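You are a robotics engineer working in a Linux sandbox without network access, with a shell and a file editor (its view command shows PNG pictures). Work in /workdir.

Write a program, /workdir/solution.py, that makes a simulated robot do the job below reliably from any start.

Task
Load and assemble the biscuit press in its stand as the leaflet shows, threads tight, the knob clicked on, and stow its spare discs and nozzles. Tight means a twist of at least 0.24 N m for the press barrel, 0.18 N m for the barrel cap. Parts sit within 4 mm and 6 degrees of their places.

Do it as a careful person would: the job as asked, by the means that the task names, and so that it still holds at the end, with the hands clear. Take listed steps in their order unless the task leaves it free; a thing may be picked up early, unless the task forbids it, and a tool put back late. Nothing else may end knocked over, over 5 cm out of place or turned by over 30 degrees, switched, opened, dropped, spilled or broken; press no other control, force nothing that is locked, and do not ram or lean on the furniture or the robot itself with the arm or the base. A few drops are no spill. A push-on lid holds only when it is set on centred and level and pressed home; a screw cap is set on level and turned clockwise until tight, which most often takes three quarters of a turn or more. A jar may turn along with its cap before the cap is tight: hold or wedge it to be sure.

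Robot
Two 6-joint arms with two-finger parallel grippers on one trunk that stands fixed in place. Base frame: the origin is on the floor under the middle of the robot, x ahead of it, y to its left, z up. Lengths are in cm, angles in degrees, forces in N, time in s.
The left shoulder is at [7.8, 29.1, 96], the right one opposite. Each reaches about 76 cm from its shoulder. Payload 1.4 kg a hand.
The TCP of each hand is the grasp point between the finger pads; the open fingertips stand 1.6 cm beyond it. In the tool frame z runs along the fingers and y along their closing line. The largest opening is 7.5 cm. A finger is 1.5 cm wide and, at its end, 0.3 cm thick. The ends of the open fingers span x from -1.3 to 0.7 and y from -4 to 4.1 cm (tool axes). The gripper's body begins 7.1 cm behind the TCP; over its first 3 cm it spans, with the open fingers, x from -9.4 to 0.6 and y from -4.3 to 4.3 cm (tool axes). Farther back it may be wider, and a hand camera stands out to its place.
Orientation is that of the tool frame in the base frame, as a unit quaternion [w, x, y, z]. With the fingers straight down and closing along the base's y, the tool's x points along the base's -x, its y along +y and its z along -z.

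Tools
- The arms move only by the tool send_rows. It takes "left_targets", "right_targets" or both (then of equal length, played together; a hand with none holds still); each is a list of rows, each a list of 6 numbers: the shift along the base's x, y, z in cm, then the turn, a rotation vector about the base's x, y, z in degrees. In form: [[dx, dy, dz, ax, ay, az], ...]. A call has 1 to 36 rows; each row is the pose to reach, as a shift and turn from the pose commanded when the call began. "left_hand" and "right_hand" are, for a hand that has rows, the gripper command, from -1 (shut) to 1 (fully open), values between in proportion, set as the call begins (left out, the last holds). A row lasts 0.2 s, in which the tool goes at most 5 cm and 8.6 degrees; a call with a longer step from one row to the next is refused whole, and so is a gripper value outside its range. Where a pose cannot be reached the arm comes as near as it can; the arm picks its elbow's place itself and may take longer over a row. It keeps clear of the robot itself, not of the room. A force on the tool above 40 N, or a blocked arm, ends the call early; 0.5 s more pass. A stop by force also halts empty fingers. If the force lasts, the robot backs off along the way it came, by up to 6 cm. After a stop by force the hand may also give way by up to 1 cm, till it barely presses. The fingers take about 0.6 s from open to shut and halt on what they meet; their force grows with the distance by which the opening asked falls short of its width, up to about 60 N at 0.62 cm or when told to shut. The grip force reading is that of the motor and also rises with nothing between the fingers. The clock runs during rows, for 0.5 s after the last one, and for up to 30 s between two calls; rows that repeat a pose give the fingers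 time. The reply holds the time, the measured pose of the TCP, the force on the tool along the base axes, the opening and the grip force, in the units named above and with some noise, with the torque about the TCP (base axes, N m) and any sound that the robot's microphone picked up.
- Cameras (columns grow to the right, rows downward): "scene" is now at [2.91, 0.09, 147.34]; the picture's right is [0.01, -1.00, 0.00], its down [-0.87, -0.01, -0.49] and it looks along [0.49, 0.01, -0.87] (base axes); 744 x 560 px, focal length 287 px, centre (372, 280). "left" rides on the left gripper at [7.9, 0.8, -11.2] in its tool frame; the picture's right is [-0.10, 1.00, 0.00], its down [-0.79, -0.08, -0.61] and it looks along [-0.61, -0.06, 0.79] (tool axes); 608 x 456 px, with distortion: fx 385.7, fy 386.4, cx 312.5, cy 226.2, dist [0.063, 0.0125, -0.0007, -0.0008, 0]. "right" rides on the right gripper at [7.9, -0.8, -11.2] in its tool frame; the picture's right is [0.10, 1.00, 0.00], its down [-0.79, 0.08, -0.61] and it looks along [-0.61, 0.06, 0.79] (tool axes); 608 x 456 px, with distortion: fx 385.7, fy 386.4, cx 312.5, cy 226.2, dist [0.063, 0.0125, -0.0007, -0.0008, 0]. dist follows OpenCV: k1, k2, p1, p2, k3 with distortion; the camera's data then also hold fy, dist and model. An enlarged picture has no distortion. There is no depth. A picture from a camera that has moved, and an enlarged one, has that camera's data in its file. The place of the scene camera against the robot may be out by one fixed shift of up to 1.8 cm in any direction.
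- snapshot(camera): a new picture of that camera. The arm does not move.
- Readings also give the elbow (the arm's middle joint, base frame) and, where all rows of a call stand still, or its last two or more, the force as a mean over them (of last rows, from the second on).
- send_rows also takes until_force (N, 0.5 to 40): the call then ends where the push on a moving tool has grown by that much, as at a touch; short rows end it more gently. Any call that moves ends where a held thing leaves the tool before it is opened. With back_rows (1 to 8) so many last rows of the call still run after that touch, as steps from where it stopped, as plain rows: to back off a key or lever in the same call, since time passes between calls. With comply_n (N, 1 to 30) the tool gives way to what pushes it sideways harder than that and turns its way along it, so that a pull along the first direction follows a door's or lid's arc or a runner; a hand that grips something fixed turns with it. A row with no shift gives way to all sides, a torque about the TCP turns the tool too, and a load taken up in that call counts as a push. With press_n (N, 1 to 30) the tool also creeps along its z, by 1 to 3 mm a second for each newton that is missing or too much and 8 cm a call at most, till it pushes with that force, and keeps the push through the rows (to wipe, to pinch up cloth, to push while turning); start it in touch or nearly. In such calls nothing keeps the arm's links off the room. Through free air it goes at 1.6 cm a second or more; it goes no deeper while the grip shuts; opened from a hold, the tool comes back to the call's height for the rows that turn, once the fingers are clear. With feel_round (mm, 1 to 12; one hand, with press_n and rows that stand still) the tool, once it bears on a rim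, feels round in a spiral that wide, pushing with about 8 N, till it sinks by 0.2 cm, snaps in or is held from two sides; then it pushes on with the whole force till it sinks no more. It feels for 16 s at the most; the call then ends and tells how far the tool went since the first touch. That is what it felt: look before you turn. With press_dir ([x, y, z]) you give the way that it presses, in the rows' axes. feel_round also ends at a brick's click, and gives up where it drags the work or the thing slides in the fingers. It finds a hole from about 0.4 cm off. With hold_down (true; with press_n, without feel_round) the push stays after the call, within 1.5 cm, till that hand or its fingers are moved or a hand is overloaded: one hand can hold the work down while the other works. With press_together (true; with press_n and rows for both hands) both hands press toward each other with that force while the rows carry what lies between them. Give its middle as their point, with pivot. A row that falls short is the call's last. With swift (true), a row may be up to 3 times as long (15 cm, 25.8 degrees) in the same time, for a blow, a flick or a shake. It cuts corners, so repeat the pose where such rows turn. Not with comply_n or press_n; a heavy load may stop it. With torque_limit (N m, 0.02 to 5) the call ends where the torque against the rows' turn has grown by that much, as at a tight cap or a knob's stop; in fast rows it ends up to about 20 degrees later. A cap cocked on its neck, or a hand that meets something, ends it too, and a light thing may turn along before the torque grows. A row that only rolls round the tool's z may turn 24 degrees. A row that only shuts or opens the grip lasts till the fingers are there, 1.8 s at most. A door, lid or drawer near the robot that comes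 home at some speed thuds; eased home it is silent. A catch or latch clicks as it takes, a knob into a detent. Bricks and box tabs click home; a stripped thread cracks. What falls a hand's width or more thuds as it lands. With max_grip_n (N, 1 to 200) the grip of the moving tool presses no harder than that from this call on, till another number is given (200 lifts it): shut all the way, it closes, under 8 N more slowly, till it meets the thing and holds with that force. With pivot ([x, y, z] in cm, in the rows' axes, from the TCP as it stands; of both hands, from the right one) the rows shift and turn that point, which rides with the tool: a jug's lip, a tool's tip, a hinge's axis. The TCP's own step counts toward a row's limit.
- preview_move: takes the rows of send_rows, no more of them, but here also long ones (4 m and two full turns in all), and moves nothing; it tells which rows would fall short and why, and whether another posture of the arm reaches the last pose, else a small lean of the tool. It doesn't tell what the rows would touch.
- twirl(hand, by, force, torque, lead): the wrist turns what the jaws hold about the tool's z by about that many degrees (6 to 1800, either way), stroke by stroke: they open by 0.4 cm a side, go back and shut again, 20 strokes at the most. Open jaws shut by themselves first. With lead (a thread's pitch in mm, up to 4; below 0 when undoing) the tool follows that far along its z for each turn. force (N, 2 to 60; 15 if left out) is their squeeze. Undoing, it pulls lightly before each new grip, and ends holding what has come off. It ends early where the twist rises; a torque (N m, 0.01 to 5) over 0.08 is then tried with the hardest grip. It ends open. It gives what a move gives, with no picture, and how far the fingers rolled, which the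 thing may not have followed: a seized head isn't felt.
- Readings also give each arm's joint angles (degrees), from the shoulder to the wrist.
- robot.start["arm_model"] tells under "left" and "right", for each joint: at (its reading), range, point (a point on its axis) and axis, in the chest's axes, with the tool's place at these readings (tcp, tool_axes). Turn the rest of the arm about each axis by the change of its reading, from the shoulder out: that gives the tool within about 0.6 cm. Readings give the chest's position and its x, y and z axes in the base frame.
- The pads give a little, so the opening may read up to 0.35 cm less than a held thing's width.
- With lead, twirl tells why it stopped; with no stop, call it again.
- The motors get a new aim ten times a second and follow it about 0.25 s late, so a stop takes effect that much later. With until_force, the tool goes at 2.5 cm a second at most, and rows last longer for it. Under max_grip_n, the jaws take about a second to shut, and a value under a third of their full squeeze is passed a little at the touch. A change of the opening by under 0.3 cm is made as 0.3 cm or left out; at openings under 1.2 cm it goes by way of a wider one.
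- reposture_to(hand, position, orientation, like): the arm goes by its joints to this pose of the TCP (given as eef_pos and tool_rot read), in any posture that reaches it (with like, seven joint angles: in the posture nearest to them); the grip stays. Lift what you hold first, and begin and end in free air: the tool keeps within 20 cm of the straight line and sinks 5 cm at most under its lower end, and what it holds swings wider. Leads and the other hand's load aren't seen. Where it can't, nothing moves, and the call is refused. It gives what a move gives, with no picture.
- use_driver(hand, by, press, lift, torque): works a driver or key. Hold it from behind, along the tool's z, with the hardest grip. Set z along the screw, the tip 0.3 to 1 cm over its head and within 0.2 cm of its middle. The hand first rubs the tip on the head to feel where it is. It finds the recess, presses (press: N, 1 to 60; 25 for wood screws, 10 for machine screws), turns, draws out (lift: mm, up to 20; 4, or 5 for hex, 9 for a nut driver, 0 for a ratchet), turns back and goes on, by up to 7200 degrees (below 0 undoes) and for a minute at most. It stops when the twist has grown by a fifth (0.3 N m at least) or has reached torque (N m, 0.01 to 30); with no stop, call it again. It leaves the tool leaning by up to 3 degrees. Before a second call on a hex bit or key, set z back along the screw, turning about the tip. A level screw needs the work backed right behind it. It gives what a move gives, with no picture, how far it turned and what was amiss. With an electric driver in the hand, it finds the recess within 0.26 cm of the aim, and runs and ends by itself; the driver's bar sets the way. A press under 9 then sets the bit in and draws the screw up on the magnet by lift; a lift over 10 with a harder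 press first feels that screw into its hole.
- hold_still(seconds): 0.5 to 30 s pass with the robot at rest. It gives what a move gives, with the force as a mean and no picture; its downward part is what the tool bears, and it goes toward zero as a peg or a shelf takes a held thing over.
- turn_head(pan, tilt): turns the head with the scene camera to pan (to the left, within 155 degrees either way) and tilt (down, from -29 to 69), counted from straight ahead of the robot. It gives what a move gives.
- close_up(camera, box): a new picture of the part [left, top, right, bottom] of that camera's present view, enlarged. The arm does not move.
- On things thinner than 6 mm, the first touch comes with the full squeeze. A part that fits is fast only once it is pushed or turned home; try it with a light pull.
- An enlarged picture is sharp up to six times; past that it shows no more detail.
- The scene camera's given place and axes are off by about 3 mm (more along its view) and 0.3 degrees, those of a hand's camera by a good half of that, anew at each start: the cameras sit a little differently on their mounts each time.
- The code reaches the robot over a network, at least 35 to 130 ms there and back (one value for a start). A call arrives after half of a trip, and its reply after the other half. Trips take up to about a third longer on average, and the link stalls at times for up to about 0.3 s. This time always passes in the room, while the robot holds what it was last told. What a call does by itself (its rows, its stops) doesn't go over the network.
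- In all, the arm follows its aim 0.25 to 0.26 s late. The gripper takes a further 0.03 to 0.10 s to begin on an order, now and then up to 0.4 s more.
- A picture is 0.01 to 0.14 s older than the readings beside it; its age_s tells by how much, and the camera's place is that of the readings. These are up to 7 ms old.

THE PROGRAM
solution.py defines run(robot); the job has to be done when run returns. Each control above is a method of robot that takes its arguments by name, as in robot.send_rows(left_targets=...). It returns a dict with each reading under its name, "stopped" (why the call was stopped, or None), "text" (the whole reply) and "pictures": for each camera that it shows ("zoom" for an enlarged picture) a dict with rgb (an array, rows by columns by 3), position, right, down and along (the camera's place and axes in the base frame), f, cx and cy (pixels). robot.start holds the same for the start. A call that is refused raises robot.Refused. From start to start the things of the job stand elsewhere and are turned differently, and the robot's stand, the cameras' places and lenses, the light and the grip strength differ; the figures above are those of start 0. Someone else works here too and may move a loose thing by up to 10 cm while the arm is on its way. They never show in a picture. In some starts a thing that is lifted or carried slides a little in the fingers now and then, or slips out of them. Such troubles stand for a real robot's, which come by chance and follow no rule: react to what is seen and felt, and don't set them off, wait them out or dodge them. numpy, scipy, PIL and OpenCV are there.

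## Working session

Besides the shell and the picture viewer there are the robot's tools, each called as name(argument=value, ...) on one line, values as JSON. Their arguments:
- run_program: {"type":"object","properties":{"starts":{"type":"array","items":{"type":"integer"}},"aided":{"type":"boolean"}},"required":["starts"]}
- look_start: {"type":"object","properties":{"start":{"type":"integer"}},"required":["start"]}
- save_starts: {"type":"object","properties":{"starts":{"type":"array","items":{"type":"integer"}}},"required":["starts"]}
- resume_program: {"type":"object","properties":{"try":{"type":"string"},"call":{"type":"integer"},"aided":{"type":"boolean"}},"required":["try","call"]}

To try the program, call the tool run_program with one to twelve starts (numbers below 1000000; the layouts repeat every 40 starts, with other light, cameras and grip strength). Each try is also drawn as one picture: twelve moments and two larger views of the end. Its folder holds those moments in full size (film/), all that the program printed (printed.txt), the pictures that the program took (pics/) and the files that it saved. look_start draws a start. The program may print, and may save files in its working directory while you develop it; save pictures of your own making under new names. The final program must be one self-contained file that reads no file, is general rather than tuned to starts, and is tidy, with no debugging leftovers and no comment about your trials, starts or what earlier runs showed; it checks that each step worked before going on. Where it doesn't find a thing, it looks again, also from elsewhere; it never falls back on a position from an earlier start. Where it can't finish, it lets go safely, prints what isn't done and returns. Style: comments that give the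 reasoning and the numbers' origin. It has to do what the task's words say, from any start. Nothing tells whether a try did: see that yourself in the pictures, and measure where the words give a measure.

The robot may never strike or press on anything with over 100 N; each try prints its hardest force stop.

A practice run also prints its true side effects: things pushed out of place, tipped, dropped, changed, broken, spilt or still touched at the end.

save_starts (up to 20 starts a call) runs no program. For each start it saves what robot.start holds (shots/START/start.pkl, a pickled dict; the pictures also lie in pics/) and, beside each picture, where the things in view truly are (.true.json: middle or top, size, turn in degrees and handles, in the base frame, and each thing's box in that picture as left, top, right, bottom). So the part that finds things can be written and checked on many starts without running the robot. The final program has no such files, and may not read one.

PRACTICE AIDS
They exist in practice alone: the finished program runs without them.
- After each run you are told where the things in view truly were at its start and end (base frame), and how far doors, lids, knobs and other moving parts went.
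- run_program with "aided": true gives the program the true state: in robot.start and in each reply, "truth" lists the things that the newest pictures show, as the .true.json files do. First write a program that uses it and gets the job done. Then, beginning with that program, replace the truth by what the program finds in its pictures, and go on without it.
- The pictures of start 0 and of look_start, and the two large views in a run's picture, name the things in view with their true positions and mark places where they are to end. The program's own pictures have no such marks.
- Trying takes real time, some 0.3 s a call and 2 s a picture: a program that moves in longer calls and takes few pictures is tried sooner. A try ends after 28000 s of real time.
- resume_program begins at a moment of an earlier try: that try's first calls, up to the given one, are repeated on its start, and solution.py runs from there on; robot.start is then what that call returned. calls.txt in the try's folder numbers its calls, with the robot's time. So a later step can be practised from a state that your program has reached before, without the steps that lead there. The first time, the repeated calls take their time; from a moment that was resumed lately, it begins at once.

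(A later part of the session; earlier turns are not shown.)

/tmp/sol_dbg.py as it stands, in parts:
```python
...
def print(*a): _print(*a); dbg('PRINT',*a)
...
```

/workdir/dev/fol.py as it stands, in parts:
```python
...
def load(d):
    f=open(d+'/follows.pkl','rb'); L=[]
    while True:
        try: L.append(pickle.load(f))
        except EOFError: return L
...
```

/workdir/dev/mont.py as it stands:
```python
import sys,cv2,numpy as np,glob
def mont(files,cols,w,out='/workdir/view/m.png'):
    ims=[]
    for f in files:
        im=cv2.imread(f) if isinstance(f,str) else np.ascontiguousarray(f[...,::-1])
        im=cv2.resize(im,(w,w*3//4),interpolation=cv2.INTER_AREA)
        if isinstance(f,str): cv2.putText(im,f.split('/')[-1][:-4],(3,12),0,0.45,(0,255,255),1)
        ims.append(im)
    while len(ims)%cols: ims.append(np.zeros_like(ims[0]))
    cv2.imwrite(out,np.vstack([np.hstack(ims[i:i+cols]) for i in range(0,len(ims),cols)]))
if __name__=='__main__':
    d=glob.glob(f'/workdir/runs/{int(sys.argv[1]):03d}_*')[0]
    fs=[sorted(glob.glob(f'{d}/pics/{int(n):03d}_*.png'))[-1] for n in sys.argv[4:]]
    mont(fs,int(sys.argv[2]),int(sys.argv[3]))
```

```bash
cd /workdir/src; cat f_plan.py; cat i_handle.py
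```

```text
# ---------------------------------------------------------------------------
# Planning: how to hold a part, and how to get there without touching anything.
# ---------------------------------------------------------------------------

# Balls (x, y, z, radius) that cover the hand in the tool frame, with a margin on all but the fingers.
FINGER_BALLS = np.array([(0.55, 0.14, 1.45, 0.16), (-0.6, 0.14, 1.45, 0.16), (0.45, 0.2, 0.6, 0.25), (-1.2, 0.2, 0.6, 0.25),
                         (0.35, 0.3, -0.6, 0.35), (-2.0, 0.3, -0.6, 0.35), (0.1, 0.7, -2.4, 0.7), (-2.8, 0.6, -2.4, 0.7),
                         (-0.3, 1.1, -4.8, 1.1), (-2.4, 1.0, -4.8, 1.1), (-4.5, 0.9, -4.8, 1.1)]
                        + [(x, 1.2, -7.4, 1.5) for x in (-0.5, -3.1, -5.7, -8.3)])
HAND_BALLS = np.array([(x, y, -8.9, 2.6) for x in (-7.7, -4.4, -1.1) for y in (-2.8, 0, 2.8)]
                      + [(x, y, -7.4, 1.0) for x in (-9.2, 0.4) for y in (-4.2, 4.2)]
                      + [(-4.4, 0, -13, 4.5), (-4.4, 0, -18, 5.0), (8.4, 0, -12.2, 2.9), (5.2, 0, -13, 1.8), (2, 0, -13.3, 1.8)])
# The robot's mounting plate overhangs the table. Its front edge, underside and top, as preview_move shows them:
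PLATE_EDGE, PLATE_BOTTOM, PLATE_TOP = 16.0, 79.5, 85.5
LEAN = 0.5      # the leaflets lean back by this much for each cm of height


def drawn_up(tool, height):
    """A tool pose raised by so much: straight up or, near the robot, along the fingers and out from under its plate."""
    along = tool[..., :3, 2] / np.minimum(tool[..., 2:3, 2], -0.7)
    return pose(height * np.where(tool[..., :1, 3] < PLATE_EDGE + 8, along, Z)) @ tool


def gaps_to_robot(points, shoulder):
    """How far points are from the robot's plate and from one of its shoulders."""
    to_plate = np.hypot(np.maximum(points[..., 0] - PLATE_EDGE, 0), points[..., 2] - points[..., 2].clip(PLATE_BOTTOM, PLATE_TOP))
    local = points - shoulder
    to_shoulder = np.hypot(np.maximum(norm(local[..., :2], axis=-1) - 6.3, 0), local[..., 2] - local[..., 2].clip(-10, 2))
    return np.minimum(to_plate, to_shoulder)


def hand_balls(opening):
    fingers = FINGER_BALLS + (0, opening / 2, 0, 0)
    return np.vstack([fingers, fingers * (1, -1, 1, 1), HAND_BALLS])


def load_balls(part, hold):
    """Balls round the corners of a part that sits at pose hold in the tool frame."""
    corners = np.vstack([solid.corners[::2] for solid in part.solids] + [Z * part.height / 2])
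    return np.c_[apply(hold, corners), np.full(len(corners), 0.05)]


def arm_balls(arm, q, balls):
    """Centres and radii of the hand's balls and of four round the wrist and the forearm, at each set of joint angles."""
    elbow, wrist, _, motor = arm.chain(q + arm.error[:6])
    links = np.stack([motor] + [wrist + share * (elbow - wrist) for share in (0, 0.3, 0.6)], 1) + arm.error[6:9]
    centres = np.concatenate([apply(arm.tool(q), balls[:, :3]), links], 1)
    return centres.reshape(-1, 3), np.tile(np.r_[balls[:, 3], 4.3, 5.5, 5, 5], len(q))


def gaps_to(body, centres, radii):
    """How far each ball is from a body; only roughly if that is more than 3 cm."""
    local = apply(inv(body.pose), centres)
    gaps = norm(np.maximum(np.maximum(body.corners.min(0) - local, local - body.corners.max(0)), 0), axis=1) - radii
    near = np.flatnonzero(gaps < 3)
    if len(near):
        exact = np.min([(local[near] @ s.planes[:, :3].T - s.planes[:, 3]).max(1) for s in body.solids], axis=0)
        gaps[near] = np.maximum(exact - radii[near], np.where(gaps[near] > -radii[near], gaps[near], -np.inf))
    return gaps


class Room:
    """Everything a hand has to keep clear of."""
    CELL, CORNER, SHAPE = 0.5, np.array([5.0, -75.0]), (190, 320)       # a map of the table top

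    def __init__(self, parts):
        self.parts, self.table = parts, None
        self.backdrop = np.full(self.SHAPE, 50.0)       # distance to the foot of the leaflets and the wall
        self.bare = np.zeros(self.SHAPE)                # distance to the nearest spot that is not bare table
        self.beyond = np.zeros(self.SHAPE)              # distance beyond the table's edge
        self.clutter = np.full(self.SHAPE, 50.0)        # distance to the things of other jobs
        self.busy = {}                                  # balls round an arm that stays at its work, by arm

    def look_up(self, chart, xy):
        cells = ((xy - self.CORNER) / self.CELL + 0.5).astype(int)
        return chart[np.clip(cells[..., 0], 0, self.SHAPE[0] - 1), np.clip(cells[..., 1], 0, self.SHAPE[1] - 1)]

    def bodies(self, *left_out):
        return [p for p in self.parts.values() if p.pose is not None and not p.held and p not in left_out]

    def gaps_to_backdrop(self, points):
        return self.look_up(self.backdrop, points[..., :2] - LEAN * (points[..., 2:] - self.table) * (1, 0))

    def open_view(self, arm, tools, points):
        """By how many degrees the lines of sight from a hand's camera to points pass the robot and the leaflets."""
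        eyes = (tools @ arm.mount)[..., None, :3, 3]
        sights = np.linspace(0.05, 0.7, 9)[:, None] * (points[..., None, :] - eyes)
        gaps = np.minimum(gaps_to_robot(eyes + sights, arm.base), self.gaps_to_backdrop(eyes + sights))
        return np.degrees(gaps / norm(sights, axis=-1)).min(-1)

    def clearance(self, arm, q, balls, bodies):
        """The least gap between the arm, at each set of joint angles, and the room."""
        centres, radii = arm_balls(arm, q, balls)
        gaps = np.minimum(centres[:, 2] - self.table, self.gaps_to_backdrop(centres)) - radii
        for body in bodies + [part.ghost for part in self.parts.values() if part.ghost]:
            gaps = np.minimum(gaps, gaps_to(body, centres, radii))
        for other in self.busy.keys() - {arm}:
            gaps = np.minimum(gaps, (cdist(centres, self.busy[other][0]) - self.busy[other][1]).min(1) - radii)
        gaps = gaps.reshape(len(q), -1).min(1)
        # The robot keeps 0.5 cm between the hand and its own plate and shoulder, and judges that by the joints' aims.
        for joints in (q + DRAG[0] * (0, 1, 1, 0, 0, 0), q + arm.error[:6]):
            own = gaps_to_robot(apply(arm.chain(joints)[2], balls[:, :3]), arm.base) - balls[:, 3]
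            gaps = np.minimum(gaps, (own.min(1) - 0.6) / 2)
        return gaps

    def cost(self, arm, poses, balls, bodies, margin=0.6):
        """How awkward each tool pose is: inf if out of reach or colliding, else from 0 up."""
        q = arm.solve(poses.reshape(-1, 4, 4))
        slack = np.nan_to_num(np.minimum(q - LOWEST, HIGHEST - q), nan=-1.0)
        slack[:, 2] -= 22       # near full stretch the elbow has to turn far for the smallest move
        cost, fine = np.full(len(q), np.inf), slack.min(1) > 3
        if fine.any():
            gap, centres = self.clearance(arm, q[fine], balls, bodies), apply(poses.reshape(-1, 4, 4)[fine], balls[:, :3])
            # The gripper's body should stay 4 cm above the table; over other jobs' things, which are nearly that high, all must.
            low = np.clip(1 - (centres[..., 2] - balls[:, 3] - self.table) / 4, 0, 1)
            weights = 2 * (balls[:, 2] < -7) + 30 * (self.look_up(self.clutter, centres[..., :2]) < balls[:, 3] + 0.5)
            cost[fine] = (np.where(gap > 0, 0, np.inf) + (np.clip(1 - gap / margin, 0, 1)) ** 2 + (low * weights).max(1)
                          + (np.clip(1 - slack[fine] / (15, 15, 30, 12, 15, 15), 0, 1) ** 2).sum(1) * 2)
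        return cost.reshape(poses.shape[:-2])

    def route(self, arm, goal, balls, bodies):
        """Joint angles that lead to goal clear of the room: straight, or over one or two points higher up."""
        start, scale = arm.joints, np.array([1, 1, 0.8, 0.5, 0.4, 0.25])
        at_ends = self.clearance(arm, np.array([start, goal]), balls, bodies)

        def passable(points):
            q = np.vstack([np.linspace(a, b, int(np.abs((b - a) * scale).max() / 1.5) + 2) for a, b in zip(points, points[1:])])
            way = np.r_[0, np.cumsum(norm(np.diff(arm.chain(q)[2][:, :3, 3], axis=0), axis=1))]
            needed = np.minimum(1.5, np.minimum(at_ends[0] + 0.25 * way, at_ends[1] + 0.25 * (way[-1] - way)) - 0.2)
            return (self.clearance(arm, q, balls, bodies) > needed).all()

        if passable([start, goal]):
            return [goal]
        random = np.random.default_rng(0)
        for size in (0.5, 1, 2):
            shares = random.uniform(-0.1, 1.1, (60, 1)).clip(0, 1)
            vias = start + shares * (goal - start) + size * random.normal((0, -10, -2, 4, 0, 0), (7, 8, 10, 12, 8, 14), (60, 6))
            vias = np.vstack([vias] + [arm.solve(lifted(arm.tool(q), size * h)) for q in (start, goal) for h in (4, 7, 10)])
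            vias = vias[((vias > LOWEST + (2, 2, 22, 2, 2, 2)) & (vias < HIGHEST - 2)).all(1)]
            vias = vias[self.clearance(arm, vias, balls, bodies) > 1.5] if len(vias) else vias
            firsts = [v for v in vias if passable([start, v, v])]
            options = [[v] for v in firsts] + [[v, w] for v in firsts[-12:] for w in vias[-12:]]
            options.sort(key=lambda o: norm(np.diff([start, *o, goal], axis=0) * scale, axis=1).sum() + 10 * len(o))
            for option in options:
                if passable([start, *option, goal]):
                    return [*option, goal]
        return None


def rim_grips(part, tilt, anywhere=False):
    """Tool poses in a part's frame that close across its axis, tilted about the closing line by up to so
    many degrees from straight down its axis. Returns them, a cost that prefers deep grips, and the opening."""
    R = about(2, 90) @ about(1, np.arange(-tilt, tilt + 1, 7.5)) @ DOWN        # closing along x, across the ring's flats
    grips, costs = [], []
    for height in part.grips if anywhere else [part.grip]:
        for share in (1, 0.6, 0.3) if part.reach > 0.5 else (1,):
            # The pads widen backward, so the middle of a deep grip lies behind the TCP.
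            grips.append(pose(Z * height + R @ (np.array([0.3, 0, 1]) * part.reach * share - TIP), R))
            costs.append(np.full(len(R), 3 * (1 - share) + (height != part.grip)))
    return np.concatenate(grips), np.concatenate(costs), part.width


def flat_grips(disc):
    """Tool poses in a disc's frame that take it by its rim off a flat top, with the fingertips' lowest corners on that top."""
    tilts = np.arange(-45, 46, 7.5)
    R = about(2, 90) @ about(1, tilts) @ DOWN
    corners = apply(pose(R=R), TIP_CORNERS)
    # The less the fingers tilt, the more of their ends' width is low enough to touch the rim.
    lowest = corners[np.arange(len(R)), corners[..., 2].argmin(1)]
    shift = R @ TIP + 0.8 * np.abs(tilts)[:, None] / 45 * (lowest - R @ TIP)
    shift[:, 2] = corners[..., 2].min(1) - 0.08
    return pose(-shift, R), (tilts / 30) ** 2, disc.width


def face_grips(disc):
    """Tool poses in a disc's frame that pinch it by its faces, the tips 0.3 cm short of its centre."""
    R = np.array([about(1, -90) @ about(2, turn) for turn in (90, -90)])
    return pose(Z * disc.grip - R @ (TIP + 0.3 * Z), R), np.zeros(2), disc.height


def likenesses(part):
    """The turns after which a part is the same: about its axis and, if it is two-sided, end over end."""
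    spins = upright((0, 0, 0), np.arange(0, 360, part.period or 10))
    return np.concatenate([spins, spins @ part.end_over_end]) if part.two_sided else spins

# ---------------------------------------------------------------------------
# Handling: picking a part up, and setting it down or into its place.
# ---------------------------------------------------------------------------

HOVER = 4.0         # a hand stops this far above its work to look


def spiral(count, pitch):
    """The shift for a further try at a hole. The tries spread evenly, like the seeds in a sunflower."""
    return about(2, 137.5 * count) @ X * pitch * np.sqrt(count)


def tips_above(tool, height):
    """By how much a tool pose has to be raised for the fingertips' lowest corners to be above a height."""
    return max(height - apply(tool, TIP_CORNERS)[:, 2].min(), 0)


class Grasp:
    """One way to move a part: the arm, the tool's pose in the part's frame, the opening that the part
    asks for, and the part's pose where it is let go."""

    def __init__(self, arm, grip, width, target, cost):
        self.arm, self.grip, self.width, self.target, self.cost = arm, grip, width, target, cost


class Handler(World):
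    """Plans and makes the moves of single parts."""

    def grip_costs(self, arm, poses, grips, opening, rise, bodies):
        """What each grip costs on a part at each pose, there and on the way up from there."""
        tools, balls = poses[:, None] @ grips, hand_balls(opening)
        costs = self.room.cost(arm, tools, balls, bodies) + (angle_from_down(tools[..., :3, 2]) / 31) ** 2
        for height in (1.5, rise):
            fine = np.isfinite(costs)
            above = drawn_up(tools[fine], height)
            blind = self.room.open_view(arm, above, tools[fine][:, :3, 3]) < 8
            costs[fine] += 0.4 * self.room.cost(arm, above, balls, bodies) + 1.5 * blind
        return costs

    def plan(self, part, source, targets, rise, choice, target_costs=0.0):
        """The best grasp that takes a part from the source pose to one of the targets by one of a choice of grips,
        or None. The part's symmetry leaves the hand's direction free at either end, so each is chosen by itself."""
        (grips, costs, width), alike = choice, likenesses(part)
        sources, ends = source @ alike, (np.array(targets)[:, None] @ alike).reshape(-1, 4, 4)
        best, others, opening = None, self.room.bodies(part), min(width + 2, FULL_OPENING)
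        for arm in self.arms:
            take = self.grip_costs(arm, sources, grips, opening, HOVER + 1, others + [Body(part.solids, source)])
            fine = np.isfinite(take)
            take[fine] += 0.4 * self.room.cost(arm, (sources[:, None] @ grips)[fine], hand_balls(width), others)      # once shut
            for missed in part.missed:      # a grip that has failed makes those within some 20 degrees of it less welcome
                take += 2 * np.exp(-4 * (((sources[:, None] @ grips - missed)[..., :3, :3]) ** 2).sum((2, 3)))
            usable = np.isfinite(take).any(0)
            if not usable.any():
                continue
            put = self.grip_costs(arm, ends, grips[usable], width + 0.8, rise, others)
            put += np.repeat(np.broadcast_to(target_costs, len(targets)), len(alike))[:, None]
            total = costs[usable] + take[:, usable].min(0) + put.min(0)
            k = total.argmin()
            if np.isfinite(total[k]) and (best is None or total[k] < best.cost):
                grip = grips[usable][k]
                swings = np.nan_to_num(cdist(arm.solve(sources @ grip), arm.solve(ends @ grip)))
                pairs = take[:, usable][:, k, None] + put[:, k] + 0.001 * swings        # among equals, the shortest way
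< truncated lines 249-260 >
        worth[space < part.radius + 1.2] = -np.inf
        spots = []
        while len(spots) < 14 and np.isfinite(worth.max()):
            spots.append(pose((*xy[worth.argmax()], room.table)))
            worth[norm(xy - spots[-1][:2, 3], axis=1) < 7] = -np.inf
        return spots

    def pedestal(self):
        rack = self.parts["drying block"]
        return [] if rack.pose is None else [rack.pose @ pose((*PEDESTAL, 2.2))]

    def lies_flat(self, part, T):
        """Whether a part is a disc that lies face down, and not on the pedestal, which its rim overhangs."""
        return part.height < 0.5 and abs(T[2, 2]) > 0.97 and all(norm((T - top)[:3, 3]) > 1.5 for top in self.pedestal())

    def grip_choices(self, part, T, target):
        """The kinds of grip, best first, in which a part at pose T can be set into its place."""
        lying_down = abs(T[2, 2]) < 0.7
        if self.lies_flat(part, T):
            return [flat_grips(part)]
        if abs(target[2, 2]) < 0.5:     # the pads square up a disc best by its faces
            return [face_grips(part)] * int(lying_down) + [rim_grips(part, 135)]
        # A barrel that is held askew can't be set on its thread level enough.
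        return [] if lying_down and part.name == "barrel" else [rim_grips(part, 45)]

    def stage(self, part, target, rise):
        """Stands a part upright on a free spot from which a hand can take it on to the target.
        Where no hand can do that in one go, turns it over or lays it on its side in a way that makes it possible."""
        def cost(source, end, height, choice):
            return getattr(self.plan(part, source, [end], height, choice), "cost", np.inf)

        spots = self.free_spots(part) + self.pedestal() * (part.name in ("blue disc", "yellow disc"))
        onward = np.array([cost(spot, target, rise, self.grip_choices(part, spot, target)[0]) for spot in spots])
        anyhow = flat_grips(part) if self.lies_flat(part, part.pose) else rim_grips(part, 172.5, anywhere=True)
        grasp = self.plan(part, part.pose, spots, HOVER, anyhow, onward) if spots else None
        if grasp is None and part.tilt > 120 and np.isfinite(onward).any():
            return self.turn_over(part, anyhow, np.array(spots), onward)
        sides = [(spots[k] @ upright((0, 0, 0), yaw) @ rest, k) for k in np.argsort(onward)[:5] for yaw in range(0, 360, 45)
                 for rest in resting_poses(part) if abs(rest[2, 2]) < 0.5]
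        if grasp is None and sides:
            further = [onward[k] + cost(side, spots[k], HOVER, rim_grips(part, 75, anywhere=True)) for side, k in sides]
            grasp = self.plan(part, part.pose, [side for side, _ in sides], HOVER, anyhow, np.minimum(further, 60))
        if grasp is None:
            raise Failure(f"no hand can take the {part.name} where it lies")
        self.pick(part, grasp)
        self.set_down(grasp.arm, grasp.target)

    def meeting(self, giver, taker, spots, onward):
        """Plans how one hand holds out its load, top first, for the other to stand it on one of some spots.
        Returns the load's pose in the air, the taker's grip, and the load's pose on the spot."""
        part, others, alike = giver.load, self.room.bodies(), likenesses(giver.load)
        grips, costs, width = rim_grips(part, 45)
        grips, balls, ends = grips[costs == 0], hand_balls(width + 2), (spots[:, None] @ alike).reshape(-1, 4, 4)
        put = self.grip_costs(taker, ends, grips, width + 1.6, HOVER, others) + np.repeat(onward, len(alike))[:, None]
        # The taker's fingers have to pass between the giver's.
        gaps = np.array([[(cdist(apply(giver.hold @ spin @ grip, balls[:, :3]), balls[:, :3]) - balls[:, 3] - balls[:, 3:]).min()
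                          for grip in grips] for spin in alike])
        spin, grip = np.nonzero((gaps > 0.3) & (gaps > gaps.max(0) - 0.3))
        holds = alike[spin] @ grips[grip]
        places = np.concatenate([pose((x, 4 * giver.side, self.room.table + z), about(2, yaw * giver.side) @ about(1, 90))
                                 @ upright((0, 0, 0), np.arange(0, 360, 15))
                                 for x, z, yaw in product((30, 38), (18, 26), (60, 90, 120))])
        total = 1 / gaps[spin, grip] + put.min(0)[grip]
        for back in (pose(), pose(-6 * Z)):
            total = total + self.room.cost(giver, places @ inv(giver.hold) @ back, balls, others, 3)[:, None]
            total += self.room.cost(taker, places[:, None] @ holds @ back, balls, others, 3)
        if not np.isfinite(total).any():
            raise Failure(f"the hands cannot pass the {part.name} between them")
        place, k = np.unravel_index(total.argmin(), total.shape)
        return places[place], holds[k], ends[put[:, grip[k]].argmin()] @ inv(alike[spin[k]])

    def turn_over(self, part, choice, spots, onward):
        """Turns over a part that lies upside down, by passing it from one hand to the other."""
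        grasp = self.plan(part, part.pose, [part.pose], HOVER, choice)
        if grasp is None:
            raise Failure(f"no hand can take the {part.name} where it lies")
        self.pick(part, grasp)
        giver, taker = grasp.arm, self.other(grasp.arm)
        place, grip, spot = self.meeting(giver, taker, spots, onward)
        self.bring(giver, place @ inv(giver.hold))
        self.sight_load(giver, self.picture(giver.name))
        self.keep_still(giver)
        part.held = False       # to the other hand it is now a thing that stands in the room
        try:
            taker.set_fingers(part.width + 2)
            self.bring(taker, part.pose @ grip @ pose(-6 * Z))
            for back in (2.5, 0, 0):
                self.sight(taker, self.picture(taker.name), part, spread(0.2 + 0.1 * back, 1.5), 0.6 + 0.2 * back)
                taker.settle(part.pose @ grip @ pose(-back * Z), tolerance=(0.15, 0.2))
            self.close_on(taker, part, part.width)
            taker.taken_from = spot
        finally:
            spare = giver if taker.load else taker
            spare.load, part.held = None, True
            self.keep_still(self.other(spare))
            spare.set_fingers(part.width + 2)
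            spare.line(spare.tool() @ pose(-6 * Z), 0.8)
            self.park(spare)
            self.room.busy = {}
        self.set_down(taker, spot)

    def set_down(self, arm, target):
        """Stands the load on the table or the pedestal, and lets go."""
        part = arm.load
        self.bring(arm, lifted(target, 2.5) @ inv(arm.hold))
        self.sight_load(arm, self.picture(arm.name))
        arm.settle(lifted(target, 0.8) @ inv(arm.hold), tolerance=(0.15, 0.4))
        self.lower(arm, lifted(target, -0.3) @ inv(arm.hold))
        self.release(arm, arm.opening + 1.6, HOVER)
        part.pose = pose((*part.pose[:2, 3], target[2, 3]), target[:3, :3])

    def sight_slotted(self, arm, picture, disc, shift, reach):
        """Fits the drying block, and then a disc in its slot: seen edge-on, the disc alone hardly shows how high it is."""
        rack = disc.carrier
        before = rack.pose
        if not self.sight(arm, picture, rack, lying(shift, 5), reach):
            return None
        for other in self.room.bodies():
            if other.carrier is rack:
                other.pose = rack.pose @ min(BLOCK_PLACES, key=lambda place: norm((before @ place - other.pose)[:3, 3]))
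        return self.sight(arm, picture, disc, lying(0.1, 2, 2), 0.4)

    def sight_loose(self, arm, picture, part, shift, reach):
        """Fits a part that stands free; whatever it stands on is taken to have moved with it."""
        if part.slotted and self.sight_slotted(arm, picture, part, shift, reach):
            return True
        before = part.pose
        found = self.sight(arm, picture, part, lying(shift, 8, 0.3 if part.tilt < 5 or part.name == "barrel" else 2), reach)
        for other in self.room.bodies(part):
            if part.carrier and part.carrier in (other, other.carrier):
                other.pose = pose((part.pose - before)[:3, 3] * (1, 1, 0)) @ other.pose
        return found is not None

    def close_in(self, part, grasp):
        """Brings the open fingers round a part, guided by the hand's camera. Tells whether a last look still shows it there."""
        arm = grasp.arm

        def hover_and_look(shift, reach):
            self.bring(arm, drawn_up(part.pose @ grasp.grip, HOVER + 1))
            return self.sight_loose(arm, self.picture(arm.name), part, shift, reach)

        arm.set_fingers(min(grasp.width + 2, FULL_OPENING))
        too_flat = angle_from_down((part.pose @ grasp.grip @ arm.mount)[:3, 2]) > 55       # no view to measure by
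        if too_flat or not hover_and_look(1.0, 2.5):
            if not any(self.sight_loose(arm, picture, part, 1.0, 2.5) for picture in self.views(arm, part.middle, 24, 2)):
                part.not_at.append(part.middle)
                raise Failure(f"the {part.name} is not where it was")
            arm.set_fingers(min(grasp.width + 2, FULL_OPENING))
            hover_and_look(0.3, 0.8)
        arm.settle(drawn_up(part.pose @ grasp.grip, 2.5), tolerance=(0.15, 0.4))
        arm.line(part.pose @ grasp.grip, 0.6)
        return self.sight_loose(arm, self.picture(arm.name), part, 0.3, 0.8) or too_flat

    def pick(self, part, grasp):
        """Takes a part in a planned grasp and lifts it."""
        arm, tool = grasp.arm, part.pose @ grasp.grip
        if part.slotted and grasp.width < 1:        # the slot's walls end only 0.6 cm below the disc's centre
            grasp.grip = inv(part.pose) @ lifted(tool, tips_above(tool, part.middle[2] + 0.15))
        if not self.close_in(part, grasp):      # someone may just have moved it
            arm.rise(HOVER + 1)
            self.close_in(part, grasp)
        arm.settle(part.pose @ grasp.grip, tolerance=(0.1, 0.15))
        if self.lies_flat(part, part.pose):        # its rim is only 4 mm high, so the fingertips feel for what it lies on
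            self.lower(arm, lifted(part.pose @ grasp.grip, -0.25))
        self.close_on(arm, part, grasp.width)
        arm.rise(HOVER)

    def close_on(self, arm, part, width):
        """Shuts the fingers, and makes sure by their force and opening that they hold the part."""
        with suppress(Stopped):     # when the dough yields, the robot may take it for lost
            arm.set_fingers(part.shut, part.squeeze)
        # The pads give, so the opening reads up to 0.35 cm less than the width.
        least = 0 if part.shut else max(width - 0.4, width / 2)
        if arm.read("finger_force") < 2 or not least < arm.opening < width + 0.3:
            part.missed.append(arm.tool())
            raise Failure(f"the fingers did not close on the {part.name}")
        # The pads centre the part between them.
        arm.hold = inv(arm.tool()) @ part.pose
        arm.hold[1, 3] -= apply(arm.hold, Z * part.grip)[1]
        arm.load, arm.taken_from, arm.held_width = part, part.pose, arm.opening
        part.held, part.seat, part.carrier, part.laid_out = True, None, None, None

    def release(self, arm, opening, rise):
        """Lets go and rises. Fingers that can't open have spread against something, and would take that along."""
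        part, opening = arm.load, min(opening, FULL_OPENING)
        part.pose, part.held, arm.load = arm.tool() @ arm.hold, False, None
        arm.set_fingers(opening, part.squeeze)
        if arm.opening < opening - 0.4:
            arm.set_fingers(min((arm.opening + arm.held_width) / 2, arm.opening - 0.35), part.squeeze)
        arm.rise(rise)

    def lower(self, arm, tool, rim=0.0, hop=0.07):
        """Lowers the hand in short steps until it is at the pose tool or bears on something, and returns
        the height that is left. Above a rim of the given height the wrist keeps the load over its goal.
        Should it hang on that rim, it hops along a spiral: sliding would only drag the loose work along."""
        foot = arm.hold[:3, 3] if arm.load else TIP
        goal, hops, stuck, lowest = apply(tool, foot), 0, 0, np.inf
        while True:
            height = apply(arm.tool(), foot)[2] - goal[2]
            stuck, lowest = (0, height) if height < lowest - 0.1 else (stuck + 1, lowest)
            bears, inside = stuck > 1 and arm.touches or stuck > 3, height < max(rim - 0.6, 0.3)
            if height < 0.05 or bears and (inside or rim < 0.5 or hops == 6):
                return height
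            rise = -min(0.5 if inside else 0.3, height + 0.1) - 0.25 * stuck      # a stuck joint needs a longer pull
            if bears:
                hops, lowest, rise = hops + 1, np.inf, max(0.5, rim + 0.3 - height)
            wander = spiral(hops, hop)
            if inside:
                arm.line(pose(wander + Z * (height + rise)) @ tool, 0.25)
            else:
                arm.follow([arm.by_wrist(arm.solve(lifted(arm.tool(), rise)), foot, goal + wander)])

    def aim(self, arm, seat, height, receiver):
        """Brings the load over its seat at a height, correcting by what the hand's camera sees of both.
        Returns the seat, moved to where the part that receives the load is seen to be."""
        part, above = arm.load, lifted(seat, height + 1.5) @ inv(arm.hold)
        self.bring(arm, self.look_out(arm, self.stand.pose @ above, seat, receiver))
        received = receiver is None or receiver.name == "barrel"        # its clear wall hardly shows from above
        for look in range(4):
            picture = self.picture(arm.name)
            if not self.sight_stand(arm, picture) and not look:
                if not any(self.sight_stand(arm, view) for view in self.views(arm, self.stand.middle, 32, 2)):
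                    raise Failure("the stand is not where it was")
                self.bring(arm, self.stand.pose @ above)
                continue
            if receiver:
                lean = (0.8, 0.8, 1) if receiver.name == "plunger" else 0.3
                if self.sight(arm, picture, receiver, spread((0.05, 0.05, 0.03), lean), 0.4):
                    receiver.seat, received = inv(self.stand.pose) @ receiver.pose, True
                seat = pose(np.r_[apply(receiver.seat, Z * receiver.height)[:2], seat[2, 3]], seat[:3, :3])
            self.sight_load(arm, picture)
            target = lifted(self.stand.pose @ seat, height)
            miss = (part.pose - target)[:3, 3]
            if norm(miss[:2]) > 1.5:
                arm.line(lifted(target, 1) @ inv(arm.hold))
            arm.settle(target @ inv(arm.hold), arm.hold[:3, 3], (0.1, 0.3))
            if look and norm(miss) < 0.5:
                break
        if not received:
            raise Failure(f"the {receiver.name} is not seen in its place")
        return seat

    def gauge(self, arm):
        """Looks at the stand and the load together. Returns the picture, and whether it shows the load."""
        picture = self.picture(arm.name)
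        self.sight_stand(arm, picture)
        return picture, self.sight_load(arm, picture)
```

```bash
cd /workdir; cat dev/m2.py; cat dev/mk.sh; cat dev/dbg.py | head -80; ls runs/092_start50699/pics | grep png | tr '\n' ' '; grep -c "" runs/092_start50699/calls.txt; sed -n 225,282p runs/092_start50699/calls.txt | tr '\n' ';'
```

```text
import sys,glob
sys.path.insert(0,'/workdir/dev')
from mont import mont
d=f'/workdir/runs/{int(sys.argv[1]):03d}_start{sys.argv[2]}'
fs=[sorted(glob.glob(f'{d}/pics/{int(n):03d}_*.png'))[-1] for n in sys.argv[5:]]
mont(fs,int(sys.argv[3]),int(sys.argv[4]))
#!/bin/bash
# usage: mk.sh [dev file]  -> solution.py
cd /workdir; cat src/[a-z]_*.py > solution.py
for f in "$@"; do cat $f >> solution.py; done
python3 -c "compile(open('/workdir/solution.py').read(),'s','exec')"

# ---- development wrappers ----
import pickle,time,os,traceback,sys,glob
exec(open('/workdir/dev/draw.py').read())
np.set_printoptions(precision=2,suppress=True,linewidth=200)
LOGF=open('dbg.txt','w'); CALLS=[0]; W=[None]; FITS=[]; TIMES={}; T0=time.time()
_print=print
def dbg(*a): _print(f'[{CALLS[0]}]',*a,file=LOGF,flush=True)
_call=Link.call
def call(self,control,**k):
    t0=time.time(); r=_call(self,control,**k); TIMES[control]=TIMES.get(control,np.zeros(2))+(1,time.time()-t0)
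    if control!='preview_move': CALLS[0]+=1
    if r.get('stopped') or 'leant' in r.get('text','') or 'sound' in r.get('text','').lower() or 'hear' in r.get('text','').lower(): dbg('TEXT',control,r.get('stopped'),[l for l in r['text'].split('\n') if not l.startswith(('left_','right_','chest','head','t:'))])
    return r
Link.call=call
def wrapfit(name):
    f=getattr(World,name)
    def g(self,arm,picture,*a,**k):
        del FITS[:]; n=0; r=f(self,arm,picture,*a,**k)
        ft=(TRK[0] if name!='sight_fingers' else FITS[-1]) if FITS else None
        if ft is not None:
            dbg(' ',name,getattr(ft.body,'name','dough' if name=='sight_load' else '?'),bool(r),f'sc {ft.score:.2f} '+'/'.join(f'{x.score:.2f}' for x in FITS)+f' col {ft.colour_share(0):.2f} seen {ft.seen:.0f} cam',ft.state[:6],'body',ft.state[6:])
            if name!='sight_fingers':
                cv2.imwrite(f'ov/{CALLS[0]:04d}.png',np.asarray(picture.shot['rgb'])[...,::-1])
                pickle.dump(dict(shot={k:v for k,v in picture.shot.items() if k!='rgb'},hue=self.hues[arm.name],start=ft.start,prior=ft.prior,state=ft.state,score=ft.score,truth=self.link.reading.get('truth'),stand=self.stand.pose,result=(bool(r),ft.body.pose),name=getattr(ft.body,'name','dough'),held=ft.body.held,opening=arm.opening,
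                    others=[(getattr(b,'name','hand'),b.pose,b.held) for b in ft.others]),open(f"ov/{CALLS[0]:04d}_{len(picture.__dict__.get('dbgfits',[]))}.pkl",'wb'))
            picture.__dict__.setdefault('dbgfits',[]).append(ft)
            cv2.imwrite(f'ov/{CALLS[0]:04d}_{arm.name[0]}.jpg',overlay(picture.dbgfits,1.5,crop=False)[...,::-1])
        del FITS[:]
        return r
    setattr(World,name,g)
os.makedirs('ov',exist_ok=True)
_refine=Fit.refine
def refine(self):
    _refine(self); FITS.append(self); del FITS[:-40]; return self
Fit.refine=refine
TRK=[None]; _track=track
def track(*a,**k):
    TRK[0]=_track(*a,**k); return TRK[0]
wrapfit('sight'); wrapfit('sight_fingers'); wrapfit('sight_load')
VERB=[False]; JV=[False]; FOL=open('follows.pkl','wb')
_follow=Arm.follow
def follow(self,path,*a,**k):
    q0=self.joints; d0=self.drag.copy(); r=_follow(self,path,*a,**k)
    pickle.dump(dict(c=CALLS[0],arm=self.name,q0=q0,path=np.array(path),q=self.joints,drag=d0,F=self.read('contact_force'),load=self.load.name if self.load else None),FOL); FOL.flush()
    if VERB[0]: dbg('   follow at',(self.tool()@self.hold)[:3,3] if self.load else apply(self.tool(),TIP),'miss',step_between(self.tool(),self.tool(path[-1])),'F',self.read('contact_force'))
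    if JV[0]: dbg('   J want',path[-1]-q0,'miss',path[-1]-self.joints,'drag',self.drag[0],self.drag[1])
    return r
Arm.follow=follow
_settle=Arm.settle
def settle(self,T,point=TIP,*a,**k):
    c=CALLS[0]; _settle(self,T,point,*a,**k); dbg('  settle',CALLS[0]-c,'calls, miss',apply(T,point)-apply(self.tool(),point),step_between(self.tool(),T)[3:])
Arm.settle=settle
_sf=Arm.set_fingers
def sf(self,o,*a,**k):
    _sf(self,o,*a,**k); dbg('  fingers',o,'->',self.opening,self.read('finger_force'))
Arm.set_fingers=sf
def save(w,tag):
    st=dict(calls=CALLS[0],hues=w.hues,room={k:v for k,v in w.room.__dict__.items() if k not in('parts','busy')},overview=(w.overview.shot,w.overview.table_hue),
        parts={n:{k:(v.name if k=='carrier' and v else v) for k,v in p.__dict__.items() if k in('pose','seat','held','carrier','laid_out','done','not_at','leads','last_seen')} for n,p in w.parts.items()},
        arms=[{k:(v.name if k=='load' and v else v) for k,v in a.__dict__.items() if k!='link'} for a in w.arms],
        extra={k:v for k,v in w.__dict__.items() if isinstance(v,(int,float,set,bool,np.ndarray))})
    pickle.dump(st,open(f'state_{CALLS[0]}.pkl','wb')); dbg('SAVED',tag)
def restore(cls,robot,path):
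    st=pickle.load(open(path,'rb'))
    pics=robot.start.get('pictures',{})
    for n in('left','right'): pics.setdefault(n,st['overview'][0])
    robot.start['pictures']=pics
    for k,v in (('chest position',[0.02,-0.02,96.0]),): robot.start.setdefault(k,v)
    w=cls(robot); w.hues=st['hues']; w.room.__dict__.update(st['room']); w.overview=Picture(*st['overview']); CALLS[0]=st['calls']; w.__dict__.update(st['extra'])
    for n,d in st['parts'].items(): w.parts[n].__dict__.update(d); w.parts[n].carrier=w.parts.get(d.get('carrier'))
    for a,d in zip(w.arms,st['arms']):
        a.__dict__.update(d); a.load=w.parts[d['load']] if d['load'] else None
    return w

def begin(cls,robot):
    if robot.start['t']>0:
        path=open('/workdir/dev/resume.txt').read().strip(); return restore(cls,robot,glob.glob('/workdir/runs/'+path)[0])
    w=cls(robot); w.survey(); dbg({n:(p.middle.round(1).tolist() if p.pose is not None else None) for n,p in w.parts.items()}); save(w,'survey'); return w
000_left.png 000_right.png 000_scene.png 007_scene.png 008_zoom.png 009_zoom.png 010_zoom.png 011_zoom.png 014_left.png 017_left.png 021_right.png 023_right.png 028_right.png 033_left.png 037_right.png 040_right.png 043_right.png 045_right.png 047_right.png 051_left.png 054_left.png 056_left.png 060_right.png 063_right.png 067_left.png 071_right.png 073_right.png 077_left.png 079_left.png 082_right.png 086_left.png 088_left.png 090_left.png 094_right.png 099_left.png 104_left.png 112_left.png 115_left.png 121_left.png 125_left.png 130_right.png 133_right.png 135_right.png 138_right.png 143_left.png 147_right.png 150_right.png 152_right.png 155_right.png 159_right.png 170_right.png 172_right.png 179_right.png 182_right.png 189_right.png 192_right.png 197_right.png 214_zoom.png 215_zoom.png 216_zoom.png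 217_zoom.png 222_left.png 224_left.png 227_left.png 231_right.png 234_right.png 236_right.png 240_right.png 243_right.png 246_right.png 255_right.png 269_left.png 272_left.png 276_left.png 280_left.png 282_left.png 293_left.png 299_left.png 303_left.png 306_left.png 313_left.png 324_left.png 332_left.png 342_left.png 353_left.png 364_left.png 376_left.png 377_left.png 382_left.png 385_left.png 389_left.png 410_zoom.png 411_zoom.png 412_zoom.png 413_zoom.png 419_right.png 421_right.png 423_right.png 427_left.png 431_left.png 435_left.png 449_left.png 454_left.png 472_zoom.png 473_zoom.png 474_zoom.png 475_zoom.png 480_right.png 482_right.png 484_right.png 487_right.png 490_right.png 511_zoom.png 512_zoom.png 513_zoom.png 514_zoom.png 519_right.png 521_right.png 523_right.png 528_left.png 550_zoom.png 551_zoom.png 552_zoom.png 553_zoom.png 558_right.png 561_right.png 563_right.png 567_left.png 572_left.png 576_left.png 586_left.png 608_zoom.png 609_zoom.png 610_zoom.png 611_zoom.png 615_right.png 617_right.png 619_right.png 623_left.png 627_left.png 631_left.png 654_zoom.png 655_zoom.png 656_zoom.png 657_zoom.png 661_right.png 663_right.png 665_right.png 670_left.png 673_left.png 676_left.png 689_left.png 693_left.png 710_zoom.png 711_zoom.png 712_zoom.png 713_zoom.png 718_right.png 720_right.png 722_right.png 726_left.png 729_left.png 732_left.png 753_zoom.png 754_zoom.png 755_zoom.png 756_zoom.png 761_right.png 763_right.png 765_right.png 769_left.png 772_left.png 775_left.png 788_left.png 792_left.png 809_zoom.png 810_zoom.png 811_zoom.png 812_zoom.png 817_right.png 819_right.png 821_right.png 825_left.png 828_left.png 831_left.png 844_left.png 848_left.png 807
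225 584.8 s send_rows;226 586.2 s send_rows;227 588.8 s send_rows;228 590.6 s send_rows;229 596.7 s send_rows;230 603.1 s send_rows;231 603.2 s snapshot;232 605.1 s send_rows;233 607.3 s send_rows;234 607.5 s snapshot;235 610.6 s send_rows;236 613.2 s send_rows;237 616.0 s send_rows;238 616.1 s snapshot;239 618.3 s send_rows;240 619.9 s send_rows;241 619.9 s snapshot;242 621.9 s send_rows;243 622.0 s snapshot;244 624.0 s send_rows;245 625.5 s send_rows;246 627.1 s send_rows;247 628.7 s send_rows;248 630.3 s send_rows;249 631.9 s send_rows;250 633.5 s send_rows;251 635.0 s send_rows;252 636.6 s send_rows;253 638.2 s send_rows;254 638.3 s snapshot;255 640.3 s send_rows;256 642.1 s send_rows;257 644.1 s send_rows;258 645.5 s send_rows;259 648.0 s send_rows;260 648.1 s snapshot;261 649.8 s send_rows;262 656.6 s send_rows;263 656.6 s snapshot;264 658.6 s send_rows;265 660.8 s send_rows;266 660.8 s snapshot;267 663.4 s send_rows;268 672.4 s send_rows;269 678.4 s send_rows;270 679.6 s send_rows;271 680.9 s send_rows;272 687.5 s send_rows;273 687.6 s snapshot;274 690.1 s send_rows;275 691.5 s send_rows;276 692.3 s reposture_to;277 694.0 s send_rows;278 701.9 s send_rows;279 707.0 s send_rows;280 708.0 s send_rows;281 709.4 s send_rows;282 716.0 s send_rows;
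```

```bash
cd /workdir; python3 - <<'E'
import glob,json,numpy as np,os
np.set_printoptions(precision=2,suppress=True)
for f in sorted(glob.glob('runs/092_start50699/pics/*.json')):
    n=int(os.path.basename(f)[:3])
    if n>=222 and n<500 and 'zoom' not in f:
        j=json.load(open(f)); 
        print(os.path.basename(f), np.array(j['position']), np.array(j['along']), np.array(j['right']))
E
python3 dev/m2.py 92 50699 4 380 269 272 276 280 282 293 299 303 342 353 364 376 377 382 385 389; sed -n 62,80p src/i_handle.py
```

```text
222_left.json [ 49.93  39.05 100.02] [-0.25 -0.6  -0.76] [ 0.93 -0.36 -0.03]
224_left.json [29.94 19.95 96.16] [ 0.43  0.36 -0.83] [-0.62  0.78  0.02]
227_left.json [40.06 36.51 94.92] [-0.26 -0.59 -0.76] [ 0.93 -0.36 -0.03]
231_right.json [ 33.51 -10.47  95.9 ] [-0.73  0.36 -0.57] [-0.42 -0.91 -0.04]
234_right.json [31.6  -5.36 91.39] [-0.8   0.16 -0.58] [-0.17 -0.98 -0.04]
236_right.json [ 33.5  -10.59  87.38] [-0.83  0.43 -0.35] [-0.43 -0.9  -0.07]
240_right.json [32.28  6.97 88.9 ] [ 0.16  0.92 -0.35] [-0.99  0.15 -0.04]
243_right.json [31.58 10.69 84.6 ] [ 0.27  0.93 -0.24] [-0.96  0.27 -0.02]
246_right.json [31.37 11.1  79.68] [ 0.3   0.93 -0.22] [-0.95  0.3  -0.03]
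255_right.json [36.43  0.48 97.08] [ 0.12 -0.19 -0.97] [-0.6  -0.8   0.08]
269_left.json [47.47  1.51 97.98] [-0.6  -0.25 -0.76] [ 0.4  -0.92 -0.02]
272_left.json [47.42  2.32 93.13] [-0.59 -0.28 -0.76] [ 0.44 -0.9  -0.02]
276_left.json [37.96  9.9  99.45] [-0.56 -0.32 -0.76] [ 0.53 -0.85 -0.04]
280_left.json [37.8   9.68 97.84] [-0.55 -0.31 -0.78] [ 0.53 -0.85 -0.03]
282_left.json [37.83  9.57 97.78] [-0.55 -0.32 -0.77] [ 0.53 -0.85 -0.02]
293_left.json [37.83  9.64 97.34] [-0.55 -0.31 -0.78] [ 0.53 -0.85 -0.03]
299_left.json [ 37.93   9.63 101.15] [-0.54 -0.32 -0.78] [ 0.53 -0.85 -0.02]
303_left.json [ 25.52  -0.96 101.3 ] [ 0.35  0.46 -0.81] [-0.77  0.63  0.02]
306_left.json [25.83 -0.97 97.31] [ 0.34  0.47 -0.81] [-0.78  0.63  0.03]
313_left.json [26.05 -0.84 97.28] [ 0.34  0.47 -0.82] [-0.78  0.63  0.03]
324_left.json [26.04 -0.89 97.27] [ 0.34  0.47 -0.82] [-0.78  0.63  0.04]
332_left.json [26.08 -0.8  97.33] [ 0.33  0.46 -0.82] [-0.78  0.62  0.04]
342_left.json [26.22 -0.8  97.27] [ 0.33  0.46 -0.82] [-0.78  0.63  0.04]
353_left.json [26.13 -0.86 97.39] [ 0.34  0.46 -0.82] [-0.78  0.63  0.04]
364_left.json [26.07 -0.77 97.3 ] [ 0.33  0.46 -0.82] [-0.78  0.63  0.04]
376_left.json [ 24.85   0.79 101.47] [ 0.45  0.33 -0.83] [-0.56  0.83  0.03]
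377_left.json [ 24.85   0.79 101.47] [ 0.45  0.33 -0.83] [-0.56  0.83  0.03]
382_left.json [12.7   0.   95.55] [ 0.44 -0.05 -0.9 ] [ 0.09  1.   -0.01]
385_left.json [33.79  2.97 93.13] [-0.81 -0.15 -0.56] [ 0.17 -0.99  0.01]
389_left.json [12.67  0.45 96.42] [ 0.46 -0.08 -0.88] [ 0.13  0.99 -0.03]
419_right.json [ 33.2  -10.51  95.86] [-0.73  0.37 -0.57] [-0.42 -0.91 -0.05]
421_right.json [31.25 -5.88 91.63] [-0.79  0.18 -0.59] [-0.19 -0.98 -0.04]
423_right.json [31.34 -5.68 91.63] [-0.79  0.17 -0.59] [-0.18 -0.98 -0.05]
427_left.json [12.38 -0.12 95.17] [ 0.44 -0.04 -0.9 ] [0.1 1.  0. ]
431_left.json [33.58  3.19 92.78] [-0.82 -0.14 -0.55] [ 0.17 -0.99 -0.  ]
435_left.json [12.8  -0.17 95.94] [ 0.45 -0.05 -0.89] [ 0.09  1.   -0.01]
449_left.json [12.5   0.16 96.08] [ 0.43 -0.03 -0.9 ] [0.1  0.99 0.01]
454_left.json [ 13.89  -0.21 108.87] [ 0.39  0.04 -0.92] [0.1  0.99 0.08]
480_right.json [ 33.46 -10.2   95.68] [-0.73  0.37 -0.57] [-0.42 -0.91 -0.05]
482_right.json [31.1  -4.88 92.95] [-0.8   0.16 -0.58] [-0.16 -0.99 -0.05]
484_right.json [31.12 -4.96 93.56] [-0.79  0.18 -0.58] [-0.18 -0.98 -0.07]
487_right.json [22.42 -4.95 97.51] [ 0.02  0.17 -0.99] [0.14 0.98 0.17]
490_right.json [19.93 -4.44 94.73] [ 0.01  0.18 -0.98] [0.22 0.96 0.18]
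                swings = np.nan_to_num(cdist(arm.solve(sources @ grip), arm.solve(ends @ grip)))
                pairs = take[:, usable][:, k, None] + put[:, k] + 0.001 * swings        # among equals, the shortest way
                first, last = np.unravel_index(pairs.argmin(), pairs.shape)
                best = Grasp(arm, alike[first] @ grip, width, ends[last] @ inv(alike[first]), total[k])
        return best

    def free_spots(self, part):
        """Upright poses on bare table, well apart from each other and from all things."""
        room = self.room
        xy = np.stack(np.meshgrid(np.arange(24, 62, 2.0), np.arange(-36, 42, 2.0)), -1).reshape(-1, 2)
        points = np.c_[xy, np.full(len(xy), room.table + 0.3)]
        gaps = [gaps_to(body, points, np.zeros(len(xy))) for body in room.bodies(part)]
        space = np.min(gaps + [room.look_up(room.bare, xy)], axis=0)
        worth = np.minimum(space - part.radius, 5) - 0.06 * norm(xy - (part.middle + self.stand.middle)[:2] / 2, axis=1)
        worth[space < part.radius + 1.2] = -np.inf
        spots = []
        while len(spots) < 14 and np.isfinite(worth.max()):
            spots.append(pose((*xy[worth.argmax()], room.table)))
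            worth[norm(xy - spots[-1][:2, 3], axis=1) < 7] = -np.inf
```

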